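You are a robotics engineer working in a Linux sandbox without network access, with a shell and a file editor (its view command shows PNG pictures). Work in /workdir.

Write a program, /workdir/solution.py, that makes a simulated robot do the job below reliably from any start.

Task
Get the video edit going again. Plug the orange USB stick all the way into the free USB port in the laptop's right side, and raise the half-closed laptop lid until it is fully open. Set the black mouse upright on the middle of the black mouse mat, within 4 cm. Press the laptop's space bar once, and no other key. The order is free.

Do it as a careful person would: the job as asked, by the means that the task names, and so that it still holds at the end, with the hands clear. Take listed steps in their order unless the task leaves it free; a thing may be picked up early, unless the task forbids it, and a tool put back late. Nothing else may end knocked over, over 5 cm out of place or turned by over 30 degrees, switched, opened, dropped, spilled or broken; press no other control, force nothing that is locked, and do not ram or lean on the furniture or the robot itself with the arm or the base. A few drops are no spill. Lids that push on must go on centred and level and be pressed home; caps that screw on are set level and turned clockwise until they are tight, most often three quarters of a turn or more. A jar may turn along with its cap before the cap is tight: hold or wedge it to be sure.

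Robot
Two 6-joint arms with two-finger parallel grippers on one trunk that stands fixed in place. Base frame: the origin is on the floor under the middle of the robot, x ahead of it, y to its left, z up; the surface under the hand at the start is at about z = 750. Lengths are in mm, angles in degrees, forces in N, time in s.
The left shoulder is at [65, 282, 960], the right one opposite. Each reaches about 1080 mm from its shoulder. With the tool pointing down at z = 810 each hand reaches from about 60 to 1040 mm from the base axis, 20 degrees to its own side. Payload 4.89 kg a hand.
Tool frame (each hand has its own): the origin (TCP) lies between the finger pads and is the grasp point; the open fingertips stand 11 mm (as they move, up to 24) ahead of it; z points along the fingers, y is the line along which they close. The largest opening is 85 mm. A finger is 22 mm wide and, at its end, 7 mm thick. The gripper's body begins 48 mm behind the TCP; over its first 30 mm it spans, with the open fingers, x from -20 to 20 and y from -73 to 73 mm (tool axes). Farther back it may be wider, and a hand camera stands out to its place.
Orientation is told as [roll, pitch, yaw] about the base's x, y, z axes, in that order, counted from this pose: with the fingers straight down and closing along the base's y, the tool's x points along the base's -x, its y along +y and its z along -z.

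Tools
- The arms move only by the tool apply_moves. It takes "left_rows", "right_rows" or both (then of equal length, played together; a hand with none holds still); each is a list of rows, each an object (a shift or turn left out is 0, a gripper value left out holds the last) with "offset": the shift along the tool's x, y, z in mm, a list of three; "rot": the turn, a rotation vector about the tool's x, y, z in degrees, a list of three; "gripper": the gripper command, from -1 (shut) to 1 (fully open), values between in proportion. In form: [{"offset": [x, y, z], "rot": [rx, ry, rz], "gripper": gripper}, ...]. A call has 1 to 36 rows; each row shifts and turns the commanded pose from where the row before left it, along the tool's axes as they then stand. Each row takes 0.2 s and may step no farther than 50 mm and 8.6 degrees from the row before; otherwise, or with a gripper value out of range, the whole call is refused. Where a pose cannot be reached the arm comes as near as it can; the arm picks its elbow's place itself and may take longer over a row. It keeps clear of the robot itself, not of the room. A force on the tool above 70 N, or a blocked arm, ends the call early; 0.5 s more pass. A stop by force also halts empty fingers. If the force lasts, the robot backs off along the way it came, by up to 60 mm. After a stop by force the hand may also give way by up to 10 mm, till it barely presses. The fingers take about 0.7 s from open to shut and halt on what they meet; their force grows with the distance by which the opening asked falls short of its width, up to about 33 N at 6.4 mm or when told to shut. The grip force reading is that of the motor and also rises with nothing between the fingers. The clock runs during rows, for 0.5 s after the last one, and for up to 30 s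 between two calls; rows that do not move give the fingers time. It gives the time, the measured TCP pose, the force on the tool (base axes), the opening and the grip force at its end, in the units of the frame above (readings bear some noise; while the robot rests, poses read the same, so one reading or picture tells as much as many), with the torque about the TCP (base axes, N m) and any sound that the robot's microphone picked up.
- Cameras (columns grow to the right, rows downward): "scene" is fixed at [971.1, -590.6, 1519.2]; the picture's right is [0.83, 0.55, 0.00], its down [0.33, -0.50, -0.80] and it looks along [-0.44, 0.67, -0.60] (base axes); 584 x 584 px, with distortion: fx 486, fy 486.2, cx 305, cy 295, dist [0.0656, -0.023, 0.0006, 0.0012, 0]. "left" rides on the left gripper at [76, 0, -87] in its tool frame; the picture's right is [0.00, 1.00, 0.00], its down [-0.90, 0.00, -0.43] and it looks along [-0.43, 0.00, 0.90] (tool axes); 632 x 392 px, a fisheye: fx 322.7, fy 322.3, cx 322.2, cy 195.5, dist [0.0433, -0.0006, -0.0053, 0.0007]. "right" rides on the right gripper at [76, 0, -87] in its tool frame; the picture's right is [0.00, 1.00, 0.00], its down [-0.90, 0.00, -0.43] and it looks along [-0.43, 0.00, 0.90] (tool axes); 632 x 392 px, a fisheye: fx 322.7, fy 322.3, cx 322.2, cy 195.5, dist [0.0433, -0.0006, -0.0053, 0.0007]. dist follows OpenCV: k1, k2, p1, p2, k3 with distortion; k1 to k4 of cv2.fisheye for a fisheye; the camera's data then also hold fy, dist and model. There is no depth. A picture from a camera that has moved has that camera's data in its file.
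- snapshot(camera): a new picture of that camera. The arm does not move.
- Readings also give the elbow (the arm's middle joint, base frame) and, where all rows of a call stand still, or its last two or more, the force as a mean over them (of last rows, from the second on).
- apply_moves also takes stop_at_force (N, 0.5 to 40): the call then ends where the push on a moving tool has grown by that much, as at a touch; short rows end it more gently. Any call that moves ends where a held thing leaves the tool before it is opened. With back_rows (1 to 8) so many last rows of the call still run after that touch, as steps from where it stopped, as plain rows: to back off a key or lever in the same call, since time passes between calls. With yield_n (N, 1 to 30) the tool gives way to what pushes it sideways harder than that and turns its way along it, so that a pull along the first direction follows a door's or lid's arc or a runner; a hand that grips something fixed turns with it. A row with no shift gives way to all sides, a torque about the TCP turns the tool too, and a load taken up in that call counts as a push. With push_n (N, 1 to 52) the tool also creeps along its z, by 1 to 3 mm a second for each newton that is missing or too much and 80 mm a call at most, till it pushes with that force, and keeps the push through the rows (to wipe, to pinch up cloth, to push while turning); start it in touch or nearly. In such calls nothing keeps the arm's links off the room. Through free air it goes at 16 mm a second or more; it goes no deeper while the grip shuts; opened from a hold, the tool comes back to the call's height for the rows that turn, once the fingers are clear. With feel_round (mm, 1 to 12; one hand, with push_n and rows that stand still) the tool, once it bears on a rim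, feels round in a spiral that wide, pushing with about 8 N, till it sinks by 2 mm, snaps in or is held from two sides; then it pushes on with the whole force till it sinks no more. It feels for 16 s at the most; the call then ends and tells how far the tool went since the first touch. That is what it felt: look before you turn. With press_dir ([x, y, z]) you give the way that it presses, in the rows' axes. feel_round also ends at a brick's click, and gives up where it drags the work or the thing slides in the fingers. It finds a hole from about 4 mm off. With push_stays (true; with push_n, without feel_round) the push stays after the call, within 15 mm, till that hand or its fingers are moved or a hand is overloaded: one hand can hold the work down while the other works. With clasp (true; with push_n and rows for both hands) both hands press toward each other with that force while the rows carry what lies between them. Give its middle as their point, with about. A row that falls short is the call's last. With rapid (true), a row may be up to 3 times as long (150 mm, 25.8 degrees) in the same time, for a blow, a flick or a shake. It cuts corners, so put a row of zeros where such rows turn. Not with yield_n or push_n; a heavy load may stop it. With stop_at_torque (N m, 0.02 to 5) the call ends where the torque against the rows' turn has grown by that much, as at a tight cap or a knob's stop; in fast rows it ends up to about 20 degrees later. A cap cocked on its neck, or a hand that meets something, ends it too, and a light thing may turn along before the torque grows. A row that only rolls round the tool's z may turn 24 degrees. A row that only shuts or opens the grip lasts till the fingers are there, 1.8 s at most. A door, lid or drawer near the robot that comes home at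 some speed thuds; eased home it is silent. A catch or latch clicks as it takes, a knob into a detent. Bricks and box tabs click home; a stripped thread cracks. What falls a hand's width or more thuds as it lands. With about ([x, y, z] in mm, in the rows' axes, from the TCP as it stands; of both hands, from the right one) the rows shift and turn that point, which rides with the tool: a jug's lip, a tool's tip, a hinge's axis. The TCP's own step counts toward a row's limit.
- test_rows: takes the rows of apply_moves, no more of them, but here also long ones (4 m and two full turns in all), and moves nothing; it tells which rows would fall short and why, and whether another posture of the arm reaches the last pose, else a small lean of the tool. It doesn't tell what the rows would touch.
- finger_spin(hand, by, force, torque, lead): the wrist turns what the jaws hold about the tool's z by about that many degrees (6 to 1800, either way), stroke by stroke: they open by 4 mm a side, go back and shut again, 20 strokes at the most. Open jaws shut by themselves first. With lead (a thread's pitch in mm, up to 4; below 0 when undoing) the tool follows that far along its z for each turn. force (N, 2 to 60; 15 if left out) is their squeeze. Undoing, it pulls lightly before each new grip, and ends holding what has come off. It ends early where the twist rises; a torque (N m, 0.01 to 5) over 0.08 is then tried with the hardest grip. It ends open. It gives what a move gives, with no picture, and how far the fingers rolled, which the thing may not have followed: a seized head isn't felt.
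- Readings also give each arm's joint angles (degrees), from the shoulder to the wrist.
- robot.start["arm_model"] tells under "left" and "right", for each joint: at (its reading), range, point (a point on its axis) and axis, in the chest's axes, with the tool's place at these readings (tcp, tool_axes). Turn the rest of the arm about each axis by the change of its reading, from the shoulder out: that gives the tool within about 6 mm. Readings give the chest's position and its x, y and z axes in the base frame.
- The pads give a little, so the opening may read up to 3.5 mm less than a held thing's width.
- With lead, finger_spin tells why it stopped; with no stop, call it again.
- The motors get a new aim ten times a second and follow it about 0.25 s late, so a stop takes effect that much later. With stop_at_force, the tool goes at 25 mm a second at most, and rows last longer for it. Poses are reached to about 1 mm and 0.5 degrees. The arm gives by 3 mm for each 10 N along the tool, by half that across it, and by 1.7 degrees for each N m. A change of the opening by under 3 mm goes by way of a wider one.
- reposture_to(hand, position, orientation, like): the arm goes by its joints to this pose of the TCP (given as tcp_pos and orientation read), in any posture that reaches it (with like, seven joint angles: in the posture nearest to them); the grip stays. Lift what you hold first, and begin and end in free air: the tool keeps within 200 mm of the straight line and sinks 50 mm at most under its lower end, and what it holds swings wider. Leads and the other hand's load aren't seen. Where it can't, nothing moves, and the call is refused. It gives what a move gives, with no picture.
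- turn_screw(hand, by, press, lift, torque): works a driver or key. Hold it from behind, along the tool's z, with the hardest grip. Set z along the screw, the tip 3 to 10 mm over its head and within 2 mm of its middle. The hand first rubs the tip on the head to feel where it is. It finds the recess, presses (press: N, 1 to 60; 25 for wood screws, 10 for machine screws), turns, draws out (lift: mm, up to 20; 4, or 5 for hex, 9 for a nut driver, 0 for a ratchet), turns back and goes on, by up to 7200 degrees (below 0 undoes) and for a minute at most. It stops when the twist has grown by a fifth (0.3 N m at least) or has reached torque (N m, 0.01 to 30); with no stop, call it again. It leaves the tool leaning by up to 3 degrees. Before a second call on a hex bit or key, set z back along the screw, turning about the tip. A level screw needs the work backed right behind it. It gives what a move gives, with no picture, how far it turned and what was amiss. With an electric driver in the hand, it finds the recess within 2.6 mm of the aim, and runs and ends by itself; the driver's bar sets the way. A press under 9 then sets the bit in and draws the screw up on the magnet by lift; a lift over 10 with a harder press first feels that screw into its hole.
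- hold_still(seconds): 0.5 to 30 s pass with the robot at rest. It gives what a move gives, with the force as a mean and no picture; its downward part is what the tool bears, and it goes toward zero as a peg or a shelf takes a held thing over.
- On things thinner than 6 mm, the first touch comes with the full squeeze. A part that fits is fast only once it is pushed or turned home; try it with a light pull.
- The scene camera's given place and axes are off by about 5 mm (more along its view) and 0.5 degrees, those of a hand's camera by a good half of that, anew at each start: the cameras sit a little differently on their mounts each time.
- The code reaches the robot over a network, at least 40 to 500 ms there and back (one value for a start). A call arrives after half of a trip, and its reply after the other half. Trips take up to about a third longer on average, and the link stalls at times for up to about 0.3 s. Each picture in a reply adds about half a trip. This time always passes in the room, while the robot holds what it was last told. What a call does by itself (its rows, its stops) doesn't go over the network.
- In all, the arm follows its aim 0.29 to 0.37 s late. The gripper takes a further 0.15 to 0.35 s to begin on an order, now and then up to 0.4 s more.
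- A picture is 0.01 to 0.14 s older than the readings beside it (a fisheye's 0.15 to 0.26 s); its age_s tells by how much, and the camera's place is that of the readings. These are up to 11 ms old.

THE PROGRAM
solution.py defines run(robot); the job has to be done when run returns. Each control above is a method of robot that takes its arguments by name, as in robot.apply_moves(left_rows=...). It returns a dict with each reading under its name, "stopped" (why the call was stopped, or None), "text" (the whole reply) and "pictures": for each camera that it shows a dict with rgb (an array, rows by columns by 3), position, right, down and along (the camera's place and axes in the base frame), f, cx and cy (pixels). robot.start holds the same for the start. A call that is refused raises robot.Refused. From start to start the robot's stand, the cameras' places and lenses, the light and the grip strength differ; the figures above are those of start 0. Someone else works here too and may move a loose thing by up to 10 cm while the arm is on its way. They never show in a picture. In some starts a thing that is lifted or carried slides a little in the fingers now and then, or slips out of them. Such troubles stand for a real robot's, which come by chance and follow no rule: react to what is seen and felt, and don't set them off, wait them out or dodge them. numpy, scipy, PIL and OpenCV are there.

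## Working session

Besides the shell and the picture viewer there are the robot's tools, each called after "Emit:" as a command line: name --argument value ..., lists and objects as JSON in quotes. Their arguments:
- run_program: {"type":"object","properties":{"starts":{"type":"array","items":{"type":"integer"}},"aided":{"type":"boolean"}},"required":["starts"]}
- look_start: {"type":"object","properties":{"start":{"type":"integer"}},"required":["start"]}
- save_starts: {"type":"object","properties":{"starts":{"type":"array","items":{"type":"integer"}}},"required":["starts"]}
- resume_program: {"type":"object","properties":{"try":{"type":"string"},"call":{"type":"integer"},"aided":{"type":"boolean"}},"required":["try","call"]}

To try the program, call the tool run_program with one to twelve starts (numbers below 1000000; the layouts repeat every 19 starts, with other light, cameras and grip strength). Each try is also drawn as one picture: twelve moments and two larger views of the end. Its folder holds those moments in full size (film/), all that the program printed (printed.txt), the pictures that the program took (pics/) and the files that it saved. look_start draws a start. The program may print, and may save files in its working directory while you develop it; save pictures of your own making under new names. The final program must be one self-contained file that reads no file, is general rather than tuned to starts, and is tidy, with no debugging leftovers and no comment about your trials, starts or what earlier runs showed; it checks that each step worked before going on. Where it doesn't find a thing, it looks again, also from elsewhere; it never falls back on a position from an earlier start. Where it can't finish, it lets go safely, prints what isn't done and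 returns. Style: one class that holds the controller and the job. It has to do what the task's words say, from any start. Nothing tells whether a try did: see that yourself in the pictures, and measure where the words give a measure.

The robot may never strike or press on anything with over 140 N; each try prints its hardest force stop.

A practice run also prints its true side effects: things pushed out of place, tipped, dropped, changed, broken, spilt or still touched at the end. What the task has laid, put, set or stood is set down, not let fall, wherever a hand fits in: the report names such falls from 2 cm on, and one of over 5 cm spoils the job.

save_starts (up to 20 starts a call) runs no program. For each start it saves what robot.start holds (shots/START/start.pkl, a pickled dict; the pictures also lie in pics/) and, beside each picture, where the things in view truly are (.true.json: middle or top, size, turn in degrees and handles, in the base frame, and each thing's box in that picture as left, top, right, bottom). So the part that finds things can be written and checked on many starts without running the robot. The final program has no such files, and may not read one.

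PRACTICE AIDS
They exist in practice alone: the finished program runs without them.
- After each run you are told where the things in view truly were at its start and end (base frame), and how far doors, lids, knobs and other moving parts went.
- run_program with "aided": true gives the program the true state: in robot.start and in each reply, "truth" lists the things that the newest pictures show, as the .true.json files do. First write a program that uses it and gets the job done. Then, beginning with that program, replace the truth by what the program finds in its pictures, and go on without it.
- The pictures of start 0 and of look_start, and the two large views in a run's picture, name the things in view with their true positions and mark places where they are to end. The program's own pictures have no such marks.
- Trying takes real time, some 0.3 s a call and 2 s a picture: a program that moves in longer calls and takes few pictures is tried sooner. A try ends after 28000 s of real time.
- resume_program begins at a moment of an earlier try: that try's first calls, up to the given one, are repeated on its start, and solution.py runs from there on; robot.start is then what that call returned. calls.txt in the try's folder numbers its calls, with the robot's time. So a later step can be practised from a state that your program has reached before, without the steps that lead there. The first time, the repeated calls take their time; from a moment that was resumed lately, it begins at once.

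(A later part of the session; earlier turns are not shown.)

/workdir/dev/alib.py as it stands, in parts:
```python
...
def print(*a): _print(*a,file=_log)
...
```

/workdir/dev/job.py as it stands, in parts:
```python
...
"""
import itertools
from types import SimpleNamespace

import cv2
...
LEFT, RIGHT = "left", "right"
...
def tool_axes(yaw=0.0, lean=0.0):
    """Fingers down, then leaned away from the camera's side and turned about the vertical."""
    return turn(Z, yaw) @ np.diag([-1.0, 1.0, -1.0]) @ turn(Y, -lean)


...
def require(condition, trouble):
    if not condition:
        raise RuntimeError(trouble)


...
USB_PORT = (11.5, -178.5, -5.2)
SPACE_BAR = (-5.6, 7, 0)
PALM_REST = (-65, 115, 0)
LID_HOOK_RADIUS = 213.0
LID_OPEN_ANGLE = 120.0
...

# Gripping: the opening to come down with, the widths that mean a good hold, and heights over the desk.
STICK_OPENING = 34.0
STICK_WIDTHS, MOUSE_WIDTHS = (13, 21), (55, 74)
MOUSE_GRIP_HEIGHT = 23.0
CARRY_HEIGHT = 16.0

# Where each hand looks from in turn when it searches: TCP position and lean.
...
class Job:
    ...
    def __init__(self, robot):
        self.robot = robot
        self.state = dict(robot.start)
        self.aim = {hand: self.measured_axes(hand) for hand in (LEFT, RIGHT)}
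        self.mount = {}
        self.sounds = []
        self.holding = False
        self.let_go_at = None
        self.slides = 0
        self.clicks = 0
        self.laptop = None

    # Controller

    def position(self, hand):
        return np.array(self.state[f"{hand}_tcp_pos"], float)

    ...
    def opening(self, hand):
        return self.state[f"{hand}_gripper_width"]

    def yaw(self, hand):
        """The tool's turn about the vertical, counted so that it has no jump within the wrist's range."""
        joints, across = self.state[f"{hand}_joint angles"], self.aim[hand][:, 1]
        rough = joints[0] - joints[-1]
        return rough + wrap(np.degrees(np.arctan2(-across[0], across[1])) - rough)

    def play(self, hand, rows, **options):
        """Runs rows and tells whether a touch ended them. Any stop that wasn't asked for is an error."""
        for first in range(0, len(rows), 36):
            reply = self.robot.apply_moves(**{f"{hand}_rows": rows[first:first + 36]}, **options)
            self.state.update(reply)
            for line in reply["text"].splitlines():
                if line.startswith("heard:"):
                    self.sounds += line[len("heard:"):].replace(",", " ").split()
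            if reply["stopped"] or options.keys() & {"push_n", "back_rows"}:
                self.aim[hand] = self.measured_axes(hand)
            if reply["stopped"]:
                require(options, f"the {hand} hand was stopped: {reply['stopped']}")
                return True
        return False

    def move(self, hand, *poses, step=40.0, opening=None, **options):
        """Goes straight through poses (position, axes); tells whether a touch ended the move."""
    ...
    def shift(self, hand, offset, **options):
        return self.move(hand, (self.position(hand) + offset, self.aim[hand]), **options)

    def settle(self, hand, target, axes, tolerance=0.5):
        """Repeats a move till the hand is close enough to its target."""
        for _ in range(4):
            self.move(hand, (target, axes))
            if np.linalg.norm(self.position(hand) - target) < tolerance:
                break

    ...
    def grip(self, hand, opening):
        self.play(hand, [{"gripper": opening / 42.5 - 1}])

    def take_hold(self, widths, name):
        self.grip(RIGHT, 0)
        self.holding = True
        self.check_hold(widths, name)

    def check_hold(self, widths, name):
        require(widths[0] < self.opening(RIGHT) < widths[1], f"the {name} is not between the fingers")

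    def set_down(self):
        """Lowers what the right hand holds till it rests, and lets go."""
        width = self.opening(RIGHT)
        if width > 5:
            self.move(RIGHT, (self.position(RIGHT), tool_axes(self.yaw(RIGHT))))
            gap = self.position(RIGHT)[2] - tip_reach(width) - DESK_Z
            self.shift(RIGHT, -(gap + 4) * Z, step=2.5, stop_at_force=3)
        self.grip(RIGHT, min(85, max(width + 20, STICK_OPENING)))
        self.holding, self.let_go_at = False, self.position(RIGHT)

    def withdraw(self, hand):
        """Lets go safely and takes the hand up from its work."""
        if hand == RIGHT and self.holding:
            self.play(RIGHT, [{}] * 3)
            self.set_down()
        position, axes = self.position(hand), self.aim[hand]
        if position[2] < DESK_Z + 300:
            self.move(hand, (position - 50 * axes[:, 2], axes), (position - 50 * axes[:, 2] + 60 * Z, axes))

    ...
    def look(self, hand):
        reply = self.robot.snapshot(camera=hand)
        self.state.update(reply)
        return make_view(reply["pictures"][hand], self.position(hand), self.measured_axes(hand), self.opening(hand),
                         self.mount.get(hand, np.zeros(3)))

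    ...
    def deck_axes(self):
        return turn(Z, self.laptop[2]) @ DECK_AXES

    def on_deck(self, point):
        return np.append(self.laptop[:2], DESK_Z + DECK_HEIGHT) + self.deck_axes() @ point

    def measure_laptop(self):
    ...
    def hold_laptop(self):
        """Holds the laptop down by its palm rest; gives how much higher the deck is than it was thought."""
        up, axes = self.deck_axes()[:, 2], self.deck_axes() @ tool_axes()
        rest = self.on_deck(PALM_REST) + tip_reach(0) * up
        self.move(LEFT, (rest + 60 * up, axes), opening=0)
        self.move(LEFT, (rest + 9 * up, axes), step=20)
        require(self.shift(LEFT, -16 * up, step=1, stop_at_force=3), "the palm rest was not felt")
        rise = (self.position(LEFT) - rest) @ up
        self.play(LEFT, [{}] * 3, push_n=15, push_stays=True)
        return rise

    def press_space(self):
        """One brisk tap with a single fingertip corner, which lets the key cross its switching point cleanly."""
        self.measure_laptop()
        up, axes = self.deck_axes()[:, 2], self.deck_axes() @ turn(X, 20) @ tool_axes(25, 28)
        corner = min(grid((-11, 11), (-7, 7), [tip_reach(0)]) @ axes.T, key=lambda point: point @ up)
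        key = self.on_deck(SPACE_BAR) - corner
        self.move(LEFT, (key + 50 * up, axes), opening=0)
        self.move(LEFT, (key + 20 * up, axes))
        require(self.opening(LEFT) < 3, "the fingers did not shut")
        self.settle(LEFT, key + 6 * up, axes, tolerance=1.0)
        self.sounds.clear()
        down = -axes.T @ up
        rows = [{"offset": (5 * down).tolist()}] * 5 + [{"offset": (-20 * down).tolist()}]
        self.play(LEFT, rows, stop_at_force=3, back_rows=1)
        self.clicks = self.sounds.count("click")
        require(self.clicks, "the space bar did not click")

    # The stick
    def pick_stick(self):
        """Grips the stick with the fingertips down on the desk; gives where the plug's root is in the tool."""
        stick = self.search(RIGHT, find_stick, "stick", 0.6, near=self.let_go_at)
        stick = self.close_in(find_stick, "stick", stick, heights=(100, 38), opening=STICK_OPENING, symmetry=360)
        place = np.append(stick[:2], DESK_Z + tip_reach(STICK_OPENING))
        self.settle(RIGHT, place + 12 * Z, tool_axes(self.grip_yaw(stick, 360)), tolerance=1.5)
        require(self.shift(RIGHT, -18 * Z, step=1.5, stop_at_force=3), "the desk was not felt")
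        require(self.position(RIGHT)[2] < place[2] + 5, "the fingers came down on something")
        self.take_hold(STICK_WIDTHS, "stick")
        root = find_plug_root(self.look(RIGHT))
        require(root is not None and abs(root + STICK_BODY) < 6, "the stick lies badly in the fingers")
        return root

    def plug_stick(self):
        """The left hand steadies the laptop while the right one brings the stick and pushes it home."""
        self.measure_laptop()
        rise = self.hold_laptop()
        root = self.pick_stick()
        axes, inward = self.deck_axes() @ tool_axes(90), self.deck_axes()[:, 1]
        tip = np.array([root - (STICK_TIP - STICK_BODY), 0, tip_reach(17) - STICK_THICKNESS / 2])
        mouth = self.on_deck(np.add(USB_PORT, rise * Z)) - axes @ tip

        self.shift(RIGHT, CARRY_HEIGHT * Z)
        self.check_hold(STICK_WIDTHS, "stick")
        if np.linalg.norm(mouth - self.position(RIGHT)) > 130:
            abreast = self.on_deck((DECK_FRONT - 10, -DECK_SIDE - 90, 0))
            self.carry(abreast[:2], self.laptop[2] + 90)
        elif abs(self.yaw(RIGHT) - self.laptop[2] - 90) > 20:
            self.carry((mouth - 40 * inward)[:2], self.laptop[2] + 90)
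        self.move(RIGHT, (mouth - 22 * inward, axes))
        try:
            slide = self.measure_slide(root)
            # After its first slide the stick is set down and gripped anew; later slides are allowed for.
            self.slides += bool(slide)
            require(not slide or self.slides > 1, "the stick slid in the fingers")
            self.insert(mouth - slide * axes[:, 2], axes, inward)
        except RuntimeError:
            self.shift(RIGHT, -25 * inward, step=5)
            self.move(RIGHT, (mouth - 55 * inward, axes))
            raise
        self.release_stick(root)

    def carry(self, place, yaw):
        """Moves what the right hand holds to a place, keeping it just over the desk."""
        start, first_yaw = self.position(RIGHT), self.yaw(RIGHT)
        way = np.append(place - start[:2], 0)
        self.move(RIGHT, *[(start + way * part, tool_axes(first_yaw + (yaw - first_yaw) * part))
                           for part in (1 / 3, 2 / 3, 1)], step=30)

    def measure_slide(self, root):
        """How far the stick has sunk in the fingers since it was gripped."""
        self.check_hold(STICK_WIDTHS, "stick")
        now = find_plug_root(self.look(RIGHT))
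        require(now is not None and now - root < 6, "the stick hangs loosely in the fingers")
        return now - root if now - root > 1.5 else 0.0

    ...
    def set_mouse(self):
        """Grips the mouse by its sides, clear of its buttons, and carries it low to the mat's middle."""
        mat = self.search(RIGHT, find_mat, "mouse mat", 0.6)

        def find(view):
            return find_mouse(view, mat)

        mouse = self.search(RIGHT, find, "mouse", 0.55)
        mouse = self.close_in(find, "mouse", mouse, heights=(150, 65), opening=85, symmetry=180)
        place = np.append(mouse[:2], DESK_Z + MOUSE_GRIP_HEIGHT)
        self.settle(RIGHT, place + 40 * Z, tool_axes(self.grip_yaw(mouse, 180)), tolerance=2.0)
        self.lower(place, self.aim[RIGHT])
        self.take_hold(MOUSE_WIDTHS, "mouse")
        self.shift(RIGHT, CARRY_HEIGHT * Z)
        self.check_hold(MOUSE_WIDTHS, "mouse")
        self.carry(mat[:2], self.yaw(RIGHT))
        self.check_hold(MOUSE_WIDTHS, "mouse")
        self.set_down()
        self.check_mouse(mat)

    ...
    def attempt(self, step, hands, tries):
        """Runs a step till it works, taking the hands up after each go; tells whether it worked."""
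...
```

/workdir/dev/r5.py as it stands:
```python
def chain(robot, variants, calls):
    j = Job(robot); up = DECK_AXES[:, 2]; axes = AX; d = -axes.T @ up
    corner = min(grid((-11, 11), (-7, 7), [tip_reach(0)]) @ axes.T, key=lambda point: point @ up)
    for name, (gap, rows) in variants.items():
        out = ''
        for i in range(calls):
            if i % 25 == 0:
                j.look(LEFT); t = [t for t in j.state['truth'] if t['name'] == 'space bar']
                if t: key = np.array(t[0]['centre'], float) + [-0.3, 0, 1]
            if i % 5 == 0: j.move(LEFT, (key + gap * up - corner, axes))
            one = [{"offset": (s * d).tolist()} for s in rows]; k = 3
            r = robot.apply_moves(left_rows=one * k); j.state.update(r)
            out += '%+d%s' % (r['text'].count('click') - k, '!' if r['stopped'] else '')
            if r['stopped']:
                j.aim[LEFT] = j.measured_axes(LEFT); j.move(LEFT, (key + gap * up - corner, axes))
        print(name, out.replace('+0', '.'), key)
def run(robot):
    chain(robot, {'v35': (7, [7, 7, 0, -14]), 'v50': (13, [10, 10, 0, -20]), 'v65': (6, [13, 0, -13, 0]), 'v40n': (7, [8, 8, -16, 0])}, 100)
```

```bash
cd /workdir
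python3 - <<'E'
s=open('dev/job.py').read()
def rep(a,b,n=1):
    global s
    assert s.count(a)==n,(s.count(a),a)
    s=s.replace(a,b)
# constants
rep('''# Gripping: the opening to come down with, the widths that mean a good hold, and heights over the desk.
STICK_OPENING = 34.0
STICK_WIDTHS, MOUSE_WIDTHS = (13, 21), (55, 74)
MOUSE_GRIP_HEIGHT = 23.0
CARRY_HEIGHT = 16.0
''','''# Gripping. The fingers stop short on the mouse, so that they cannot catch its battery cover if it slips.
STICK_OPENING, STICK_CLOSING, STICK_WIDTHS, STICK_LIFT = 34.0, 0.0, (13, 21), 16.0
MOUSE_OPENING, MOUSE_CLOSING, MOUSE_WIDTHS, MOUSE_LIFT = 85.0, 58.0, (62, 72), 30.0
MOUSE_GRIP_HEIGHT = 23.0
CARRY_LEG = 45.0
''')
rep('''PALM_REST = (-65, 115, 0)
''','''TAP_GAP, TAP_DEPTH = 13.0, 7.0
PALM_REST = (-65, 115, 0)
''')
rep('''        self.holding = False
        self.let_go_at = None
''','''        self.held = None
        self.let_go_at = None
''')
rep('''        self.laptop = None

''','''        self.laptop = None
        self.deck_rise = 0.0

''')
rep('''    def take_hold(self, widths, name):
        self.grip(RIGHT, 0)
        self.holding = True
        self.check_hold(widths, name)

    def check_hold(self, widths, name):
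        require(widths[0] < self.opening(RIGHT) < widths[1], f"the {name} is not between the fingers")
''','''    def take_hold(self, name, closing, widths):
        self.grip(RIGHT, closing)
        self.held = SimpleNamespace(name=name, width=self.opening(RIGHT))
        require(widths[0] < self.held.width < widths[1], f"the {name} is not between the fingers")

    def check_hold(self):
        require(abs(self.opening(RIGHT) - self.held.width) < 2, f"the {self.held.name} slipped in the fingers")

    def lift(self, height):
        self.shift(RIGHT, height * Z, step=16)
        self.check_hold()

    def carry(self, place, yaw):
        """Takes what the right hand holds to a place in short legs, so that it isn't dragged far if it slips."""
        start, first_yaw = self.position(RIGHT), self.yaw(RIGHT)
        way = np.append(place - start[:2], 0)
        for part in np.linspace(0, 1, max(3, int(np.ceil(np.linalg.norm(way) / CARRY_LEG))) + 1)[1:]:
            self.move(RIGHT, (start + way * part, tool_axes(first_yaw + (yaw - first_yaw) * part)), step=23)
            self.check_hold()
''')
a=s.index('    def carry(self, place, yaw):\n        """Moves what'); b=s.index('    def measure_slide')
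s=s[:a]+s[b:]
rep("self.holding, self.let_go_at = False, self.position(RIGHT)","self.held, self.let_go_at = None, self.position(RIGHT)")
rep("if hand == RIGHT and self.holding:","if hand == RIGHT and self.held:")
rep("        self.holding = False\n","        self.held = None\n")
rep('self.take_hold(STICK_WIDTHS, "stick")','self.take_hold("stick", STICK_CLOSING, STICK_WIDTHS)')
rep('''        self.shift(RIGHT, CARRY_HEIGHT * Z)
        self.check_hold(STICK_WIDTHS, "stick")
''','''        self.lift(STICK_LIFT)
''')
s=s.replace('self.check_hold(STICK_WIDTHS, "stick")','self.check_hold()')
rep('''        self.take_hold(MOUSE_WIDTHS, "mouse")
        self.shift(RIGHT, CARRY_HEIGHT * Z)
        self.check_hold(MOUSE_WIDTHS, "mouse")
        self.carry(mat[:2], self.yaw(RIGHT))
        self.check_hold(MOUSE_WIDTHS, "mouse")
''','''        self.take_hold("mouse", MOUSE_CLOSING, MOUSE_WIDTHS)
        self.lift(MOUSE_LIFT)
        self.carry(mat[:2], self.yaw(RIGHT))
''')
rep("heights=(150, 65), opening=85,","heights=(150, 65), opening=MOUSE_OPENING,")
rep("and carries it low to the mat's middle","and sets it down on the mat's middle")
# deck height
rep("+ self.deck_axes() @ point\n","+ self.deck_axes() @ (point + self.deck_rise * Z)\n")
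rep('''"""Holds the laptop down by its palm rest; gives how much higher the deck is than it was thought."""''','''"""Holds the laptop down by its palm rest, and learns the deck's height from the touch."""''')
rep("        rise = (self.position(LEFT) - rest) @ up\n","        self.deck_rise += (self.position(LEFT) - rest) @ up\n")
rep("        return rise\n","")
rep("        rise = self.hold_laptop()\n","        self.hold_laptop()\n")
rep("self.on_deck(np.add(USB_PORT, rise * Z))","self.on_deck(USB_PORT)")
# tap
rep('''        self.move(LEFT, (key + 20 * up, axes))
        require(self.opening(LEFT) < 3, "the fingers did not shut")
        self.settle(LEFT, key + 6 * up, axes, tolerance=1.0)
        self.sounds.clear()
        down = -axes.T @ up
        rows = [{"offset": (5 * down).tolist()}] * 5 + [{"offset": (-20 * down).tolist()}]
        self.play(LEFT, rows, stop_at_force=3, back_rows=1)
        self.clicks = self.sounds.count("click")
        require(self.clicks, "the space bar did not click")
''','''        self.move(LEFT, (key + 25 * up, axes))
        require(self.opening(LEFT) < 3, "the fingers did not shut")
        self.settle(LEFT, key + TAP_GAP * up, axes, tolerance=1.0)
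        stroke = -(TAP_GAP + TAP_DEPTH) * axes.T @ up
        self.sounds.clear()
        self.play(LEFT, [{"offset": (part * stroke).tolist()} for part in (0.5, 0.5, 0, -1, 0)])
        require("click" in self.sounds, "the space bar did not click")
''')
rep('''if reply["stopped"] or options.keys() & {"push_n", "back_rows"}:''','''if reply["stopped"] or "push_n" in options:''')
open('dev/job.py','w').write(s)
E
grep -n "clicks\|def press_space" -A0 dev/job.py
```

```text
280:        self.clicks = 0
--
521:    def press_space(self):
--
676:            "press the space bar once": lid_open and self.attempt(self.press_space, [LEFT], 2) and self.clicks == 1,
```

```bash
cd /workdir; python3 - <<'E'
s=open('dev/job.py').read()
def rep(a,b,n=1):
    global s
    assert s.count(a)==n,(s.count(a),a)
    s=s.replace(a,b)
rep('''        require("click" in self.sounds, "the space bar did not click")
''','''        self.clicks = self.sounds.count("click")
        require(self.clicks, "the space bar did not click")
''')
rep("SimpleNamespace(name=name, width=self.opening(RIGHT))","SimpleNamespace(name=name, closing=closing, width=self.opening(RIGHT))")
rep('''        """Lowers what the right hand holds till it rests, and lets go."""
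        width = self.opening(RIGHT)
        if width > 5:
''','''        """Lowers what the right hand holds, if it is still there, till it rests, and lets go."""
        width = self.opening(RIGHT)
        if width > self.held.closing + 2:
''')
open('dev/job.py','w').write(s)
s=open('dev/r5.py').read()
s=s[:s.index('def run(')]+'''def run(robot):
    chain(robot, {'d7': (13, [10, 10, 0, -20, 0]), 'd4.5': (15.5, [10, 10, 0, -20]), 'd9.5': (10.5, [10, 10, 0, -20])}, 100)
'''
open('dev/r5.py','w').write(s)
E
cat dev/job.py dev/r4.py dev/r5.py > solution.py; tail -6 runs/029_start109/calls.txt
```

```text
76 158.7 s apply_moves
77 160.0 s apply_moves
78 162.6 s apply_moves
79 164.4 s apply_moves
80 168.2 s apply_moves
81 170.5 s apply_moves
```

Emit:
resume_program --try "runs/029_start109" --call 77 --aided true

```text
start 109: the program ran to its end; ended at 1305 s after 372 calls; force stops 0; side effects: none; picture: runs/036_start109/film.png
truly, at the start (base frame, mm): usb stick middle [537.0, -50.0, 754.0], turned 90.0 degrees; laptop lid middle [777.0, 250.0, 850.0], turned to 30.0 degrees (shut 0.0, open 108.0); computer mouse middle [435.0, -200.0, 761.0], turned -90.0 degrees; mouse mat top [701.0, -99.0, 753.0], turned -99.0 degrees; flask lid middle [550.0, -470.0, 922.0], turned -90.0 degrees; main mouse button middle [465.0, -186.0, 775.0], slid to -0.0 (shut 0.0, open 1.0); scroll wheel middle [467.0, -200.0, 775.0], turned to -0.0 degrees (shut 0.0, open 360.0); menu mouse button middle [465.0, -215.0, 774.0], slid to -0.0 (shut 0.0, open 1.0); mouse battery cover middle [411.0, -200.0, 775.0], turned -90.0 degrees; monitor screen middle [863.0, -331.0, 970.0], turned to -0.1 degrees (shut 0.0, open 20.0)
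truly, at the end (base frame, mm): usb stick middle [792.0, 55.0, 787.0], turned -2.0 degrees; laptop lid middle [958.0, 250.0, 892.0], turned to 135.0 degrees (shut 0.0, open 108.0); computer mouse middle [704.0, -101.0, 764.0], turned -91.0 degrees; mouse mat top [701.0, -99.0, 753.0], turned -98.0 degrees; space bar middle [775.0, 258.0, 788.0], slid to -0.0 (shut 0.0, open 1.0); laptop middle [782.0, 251.0, 781.0], turned -90.0 degrees; letter n key middle [793.0, 246.0, 792.0], slid to -0.0 (shut 0.0, open 1.0); letter b key middle [794.0, 265.0, 792.0], slid to -0.0 (shut 0.0, open 1.0); letter m key middle [793.0, 227.0, 792.0], slid to -0.0 (shut 0.0, open 1.0); letter v key middle [794.0, 283.0, 792.0], slid to -0.0 (shut 0.0, open 1.0); letter h key middle [812.0, 255.0, 795.0], slid to -0.0 (shut 0.0, open 1.0); letter j key middle [812.0, 237.0, 795.0], slid to -0.0 (shut 0.0, open 1.0); letter g key middle [812.0, 274.0, 795.0], slid to -0.0 (shut 0.0, open 1.0); comma key middle [793.0, 209.0, 792.0], slid to -0.0 (shut 0.0, open 1.0); touchpad middle [716.0, 251.0, 776.0], slid to -0.0 (shut 0.0, open 1.0); letter c key middle [794.0, 302.0, 792.0], slid to -0.0 (shut 0.0, open 1.0)
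truly, parts that move: laptop lid turns from 0 (shut) to 108 (open) degrees: 30 at the start, 30 to 135 on the way, 135 at the end; main mouse button slides from 0 (shut) to 1 (open) mm: -0 at the start, -0 to -0 on the way, -0 at the end; scroll wheel turns from 0 (shut) to 360 (open) degrees: -0 at the start, -0 to -0 on the way, -0 at the end; menu mouse button slides from 0 (shut) to 1 (open) mm: -0 at the start, -0 to -0 on the way, -0 at the end; monitor screen turns from 0 (shut) to 20 (open) degrees: -0.1 at the start, -0.1 to -0.1 on the way, -0.1 at the end; touchpad slides from 0 (shut) to 1 (open) mm: -0 at the start, -0 to -0 on the way, -0 at the end; space bar slides from 0 (shut) to 1 (open) mm: -0 at the start, -0 to -0 on the way, -0 at the end; letter n key slides from 0 (shut) to 1 (open) mm: -0 at the start, -0 to -0 on the way, -0 at the end
d7 .................................................................................................... [763.7 257.  789. ]
d4.5 ........+1.....+1....+1......+1....+1+1.+1.+1.........+1....-1+1.+1.+1+1...+1...+1.................+1...+1..+1......... [764.7 258.  789. ]
d9.5 .................................................................................................... [771.7 258.  789. ]
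```

```bash
cd /workdir
python3 - <<'E'
s=open('dev/job.py').read()
def rep(a,b,n=1):
    global s
    assert s.count(a)==n,(s.count(a),a)
    s=s.replace(a,b)
rep("TAP_GAP, TAP_DEPTH = 13.0, 7.0","TAP_GAP, TAP_DEPTH = 11.5, 8.5")
rep("import itertools\n","import itertools\nfrom contextlib import suppress\n")
rep('''        self.play(LEFT, [{"offset": (part * stroke).tolist()} for part in (0.5, 0.5, 0, -1, 0)])
''','''        with suppress(RuntimeError):  # A tap that was stopped may still have clicked, and must not be repeated then.
            self.play(LEFT, [{"offset": (part * stroke).tolist()} for part in (0.5, 0.5, 0, -1, 0)])
''')
open('dev/job.py','w').write(s)
E
cat > dev/r6.py <<'E'


def run(robot):
    np.set_printoptions(suppress=True, precision=1)
    class J(Job):
        def check_hold(j):
            j.look(RIGHT)
            print(j.position(RIGHT), j.opening(RIGHT), *[(t.get('centre'), t.get('yaw'), t.get('tilt')) for t in j.state['truth'] if t['name'] in ('computer mouse',)])
            super().check_hold()
    j = J(robot)
    def first():
        j.take_hold("mouse", MOUSE_CLOSING, MOUSE_WIDTHS); j.lift(16); j.carry(np.array([701, -99]), j.yaw(RIGHT)); j.set_down()
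    j.attempt(first, [RIGHT], 1) or j.attempt(j.set_mouse, [RIGHT], 5)
E
cat dev/job.py dev/r6.py > solution.py
```

```text
(no output)
```

Emit:
resume_program --try "runs/029_start103" --call 80 --aided true

```text
start 103: the program ran to its end; ended at 218 s after 45 calls; force stops 0; side effects: none; picture: runs/037_start103/film.png
truly, at the start (base frame, mm): usb stick middle [537.0, -50.0, 754.0], turned 90.0 degrees; laptop lid middle [777.0, 250.0, 850.0], turned to 30.0 degrees (shut 0.0, open 108.0); computer mouse middle [435.0, -200.0, 761.0], turned -90.0 degrees; mouse mat top [701.0, -99.0, 753.0], turned -99.0 degrees; mouse battery cover middle [411.0, -200.0, 775.0], turned -90.0 degrees
truly, at the end (base frame, mm): usb stick middle [777.0, 54.0, 788.0], turned 0.0 degrees; laptop lid middle [942.0, 249.0, 893.0], turned to 135.0 degrees (shut 0.0, open 108.0); computer mouse middle [698.0, -99.0, 764.0], turned -91.0 degrees; mouse mat top [701.0, -99.0, 753.0], turned -99.0 degrees; space bar middle [760.0, 257.0, 788.0], slid to -0.0 (shut 0.0, open 1.0); function key middle [760.0, 357.0, 788.0], slid to -0.0 (shut 0.0, open 1.0); control key middle [760.0, 377.0, 788.0], slid to -0.0 (shut 0.0, open 1.0); menu key middle [760.0, 338.0, 788.0], slid to -0.0 (shut 0.0, open 1.0); alt key middle [760.0, 319.0, 788.0], slid to -0.0 (shut 0.0, open 1.0); shift key middle [779.0, 368.0, 792.0], slid to -0.0 (shut 0.0, open 1.0); letter z key middle [779.0, 338.0, 792.0], slid to -0.0 (shut 0.0, open 1.0); letter x key middle [779.0, 319.0, 792.0], slid to -0.0 (shut 0.0, open 1.0); caps lock key middle [797.0, 373.0, 796.0], slid to -0.0 (shut 0.0, open 1.0); letter a key middle [797.0, 347.0, 796.0], slid to -0.0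 (shut 0.0, open 1.0); letter c key middle [778.0, 301.0, 792.0], slid to -0.0 (shut 0.0, open 1.0); letter s key middle [797.0, 328.0, 796.0], slid to -0.0 (shut 0.0, open 1.0)
truly, parts that move: laptop lid turns from 0 (shut) to 108 (open) degrees: 30 at the start, 30 to 135 on the way, 135 at the end; touchpad slides from 0 (shut) to 1 (open) mm: -0 at the start, -0 to -0 on the way, -0 at the end; main mouse button slides from 0 (shut) to 1 (open) mm: -0 at the start, -0 to -0 on the way, -0 at the end; scroll wheel turns from 0 (shut) to 360 (open) degrees: -0 at the start, -0 to -0 on the way, 0 at the end; menu mouse button slides from 0 (shut) to 1 (open) mm: -0 at the start, -0 to -0 on the way, -0 at the end; space bar slides from 0 (shut) to 1 (open) mm: -0 at the start, -0 to -0 on the way, -0 at the end; menu key slides from 0 (shut) to 1 (open) mm: -0 at the start, -0 to -0 on the way, -0 at the end; alt key slides from 0 (shut) to 1 (open) mm: -0 at the start, -0 to -0 on the way, -0 at the end
[ 430.7 -199.9  791.4] 60.8 ([433.0, -200.0, 761.0], -92.0, 0)
first: the mouse slipped in the fingers
[ 429.5 -198.6  802.7] 66.4 ([433.0, -199.0, 792.0], -93.0, 2)
[ 467.9 -183.7  801.9] 66.4 ([471.0, -184.0, 791.0], -93.0, 2)
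[ 506.9 -169.6  802.8] 66.4 ([510.0, -170.0, 792.0], -93.0, 2)
[ 543.9 -157.3  803.3] 66.4 ([547.0, -158.0, 792.0], -93.0, 2)
[ 581.9 -142.   803.1] 66.4 ([586.0, -142.0, 792.0], -93.0, 2)
[ 619.7 -127.3  803.2] 66.4 ([623.0, -128.0, 792.0], -93.0, 2)
[ 659.8 -114.7  803.1] 65.8 ([661.0, -115.0, 791.0], -91.0, 3)
[697.  -99.4 802.5] 65.8 ([698.0, -99.0, 790.0], -91.0, 3)
```

```bash
cd /workdir; sed -i 's/j.lift(16)/j.lift(MOUSE_LIFT)/' dev/r6.py; cat dev/job.py dev/r6.py > solution.py
```

```text
(no output)
```

Emit:
resume_program --try "runs/029_start103" --call 80 --aided true

```text
start 103: the program ran to its end; ended at 179 s after 21 calls; force stops 0; side effects: none; picture: runs/038_start103/film.png
truly, at the start (base frame, mm): usb stick middle [537.0, -50.0, 754.0], turned 90.0 degrees; laptop lid middle [777.0, 250.0, 850.0], turned to 30.0 degrees (shut 0.0, open 108.0); computer mouse middle [435.0, -200.0, 761.0], turned -90.0 degrees; mouse mat top [701.0, -99.0, 753.0], turned -99.0 degrees; mouse battery cover middle [411.0, -200.0, 775.0], turned -90.0 degrees
truly, at the end (base frame, mm): usb stick middle [777.0, 54.0, 788.0], turned 0.0 degrees; laptop lid middle [942.0, 249.0, 893.0], turned to 135.0 degrees (shut 0.0, open 108.0); computer mouse middle [705.0, -98.0, 764.0], turned -90.0 degrees; mouse mat top [701.0, -99.0, 753.0], turned -99.0 degrees; space bar middle [760.0, 257.0, 788.0], slid to -0.0 (shut 0.0, open 1.0); mouse battery cover middle [681.0, -98.0, 778.0], turned -90.0 degrees; main mouse button middle [734.0, -85.0, 778.0], slid to -0.0 (shut 0.0, open 1.0); scroll wheel middle [737.0, -98.0, 778.0], turned to -0.0 degrees (shut 0.0, open 360.0); menu mouse button middle [734.0, -113.0, 777.0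], slid to -0.0 (shut 0.0, open 1.0); mouse mat middle [701.0, -99.0, 751.0], turned -99.0 degrees; function key middle [760.0, 357.0, 788.0], slid to -0.0 (shut 0.0, open 1.0); control key middle [760.0, 377.0, 788.0], slid to -0.0 (shut 0.0, open 1.0); menu key middle [760.0, 338.0, 788.0], slid to -0.0 (shut 0.0, open 1.0); alt key middle [760.0, 319.0, 788.0], slid to -0.0 (shut 0.0, open 1.0); shift key middle [779.0, 368.0, 792.0], slid to -0.0 (shut 0.0, open 1.0); letter z key middle [779.0, 338.0, 792.0], slid to -0.0 (shut 0.0, open 1.0)
truly, parts that move: laptop lid turns from 0 (shut) to 108 (open) degrees: 30 at the start, 30 to 135 on the way, 135 at the end; space bar slides from 0 (shut) to 1 (open) mm: -0 at the start, -0 to -0 on the way, -0 at the end; scroll wheel turns from 0 (shut) to 360 (open) degrees: -0 at the start, -0 to -0 on the way, -0 at the end; main mouse button slides from 0 (shut) to 1 (open) mm: -0 at the start, -0 to -0 on the way, -0 at the end; menu mouse button slides from 0 (shut) to 1 (open) mm: -0 at the start, -0 to -0 on the way, -0 at the end; function key slides from 0 (shut) to 1 (open) mm: -0 at the start, -0 to -0 on the way, -0 at the end; control key slides from 0 (shut) to 1 (open) mm: -0 at the start, -0 to -0 on the way, -0 at the end; menu key slides from 0 (shut) to 1 (open) mm: -0 at the start, -0 to -0 on the way, -0 at the end
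[ 430.7 -199.7  805. ] 65.1 ([435.0, -200.0, 792.0], -90.0, 0)
[ 469.4 -185.4  804.5] 65.1 ([473.0, -185.0, 791.0], -90.0, 0)
[ 507.8 -170.3  803.5] 65.1 ([512.0, -170.0, 790.0], -90.0, 0)
[ 547.2 -156.9  806.2] 65.1 ([551.0, -157.0, 793.0], -90.0, 0)
[ 584.3 -142.5  804.3] 65.1 ([589.0, -142.0, 791.0], -90.0, 0)
[ 624.1 -128.   805.5] 65.1 ([628.0, -128.0, 792.0], -90.0, 0)
[ 662.7 -114.4  806.5] 65.1 ([667.0, -114.0, 793.0], -90.0, 0)
[700.7 -97.4 804.3] 65.1 ([705.0, -97.0, 791.0], -90.0, 0)
```

```bash
cd /workdir; awk 'length>120{print FILENAME": "FNR": "length}' dev/job.py; for n in $(grep -oE "\b[A-Z_]{4,}\b|^def [a-z_]+|^    def [a-z_]+" dev/job.py | sed 's/ *def //' | sort -u); do c=$(grep -ow -- "$n" dev/job.py | wc -l); [ $c -lt 2 ] && echo "unused? $n"; done; cp dev/job.py solution.py; python3 -c "import solution"; md5sum solution.py
```

```text
unused? INTER_LINEAR
unused? MORPH_TOPHAT
unused? __init__
74810c02bdb09341b63803b8cd9b3ad9  solution.py
```

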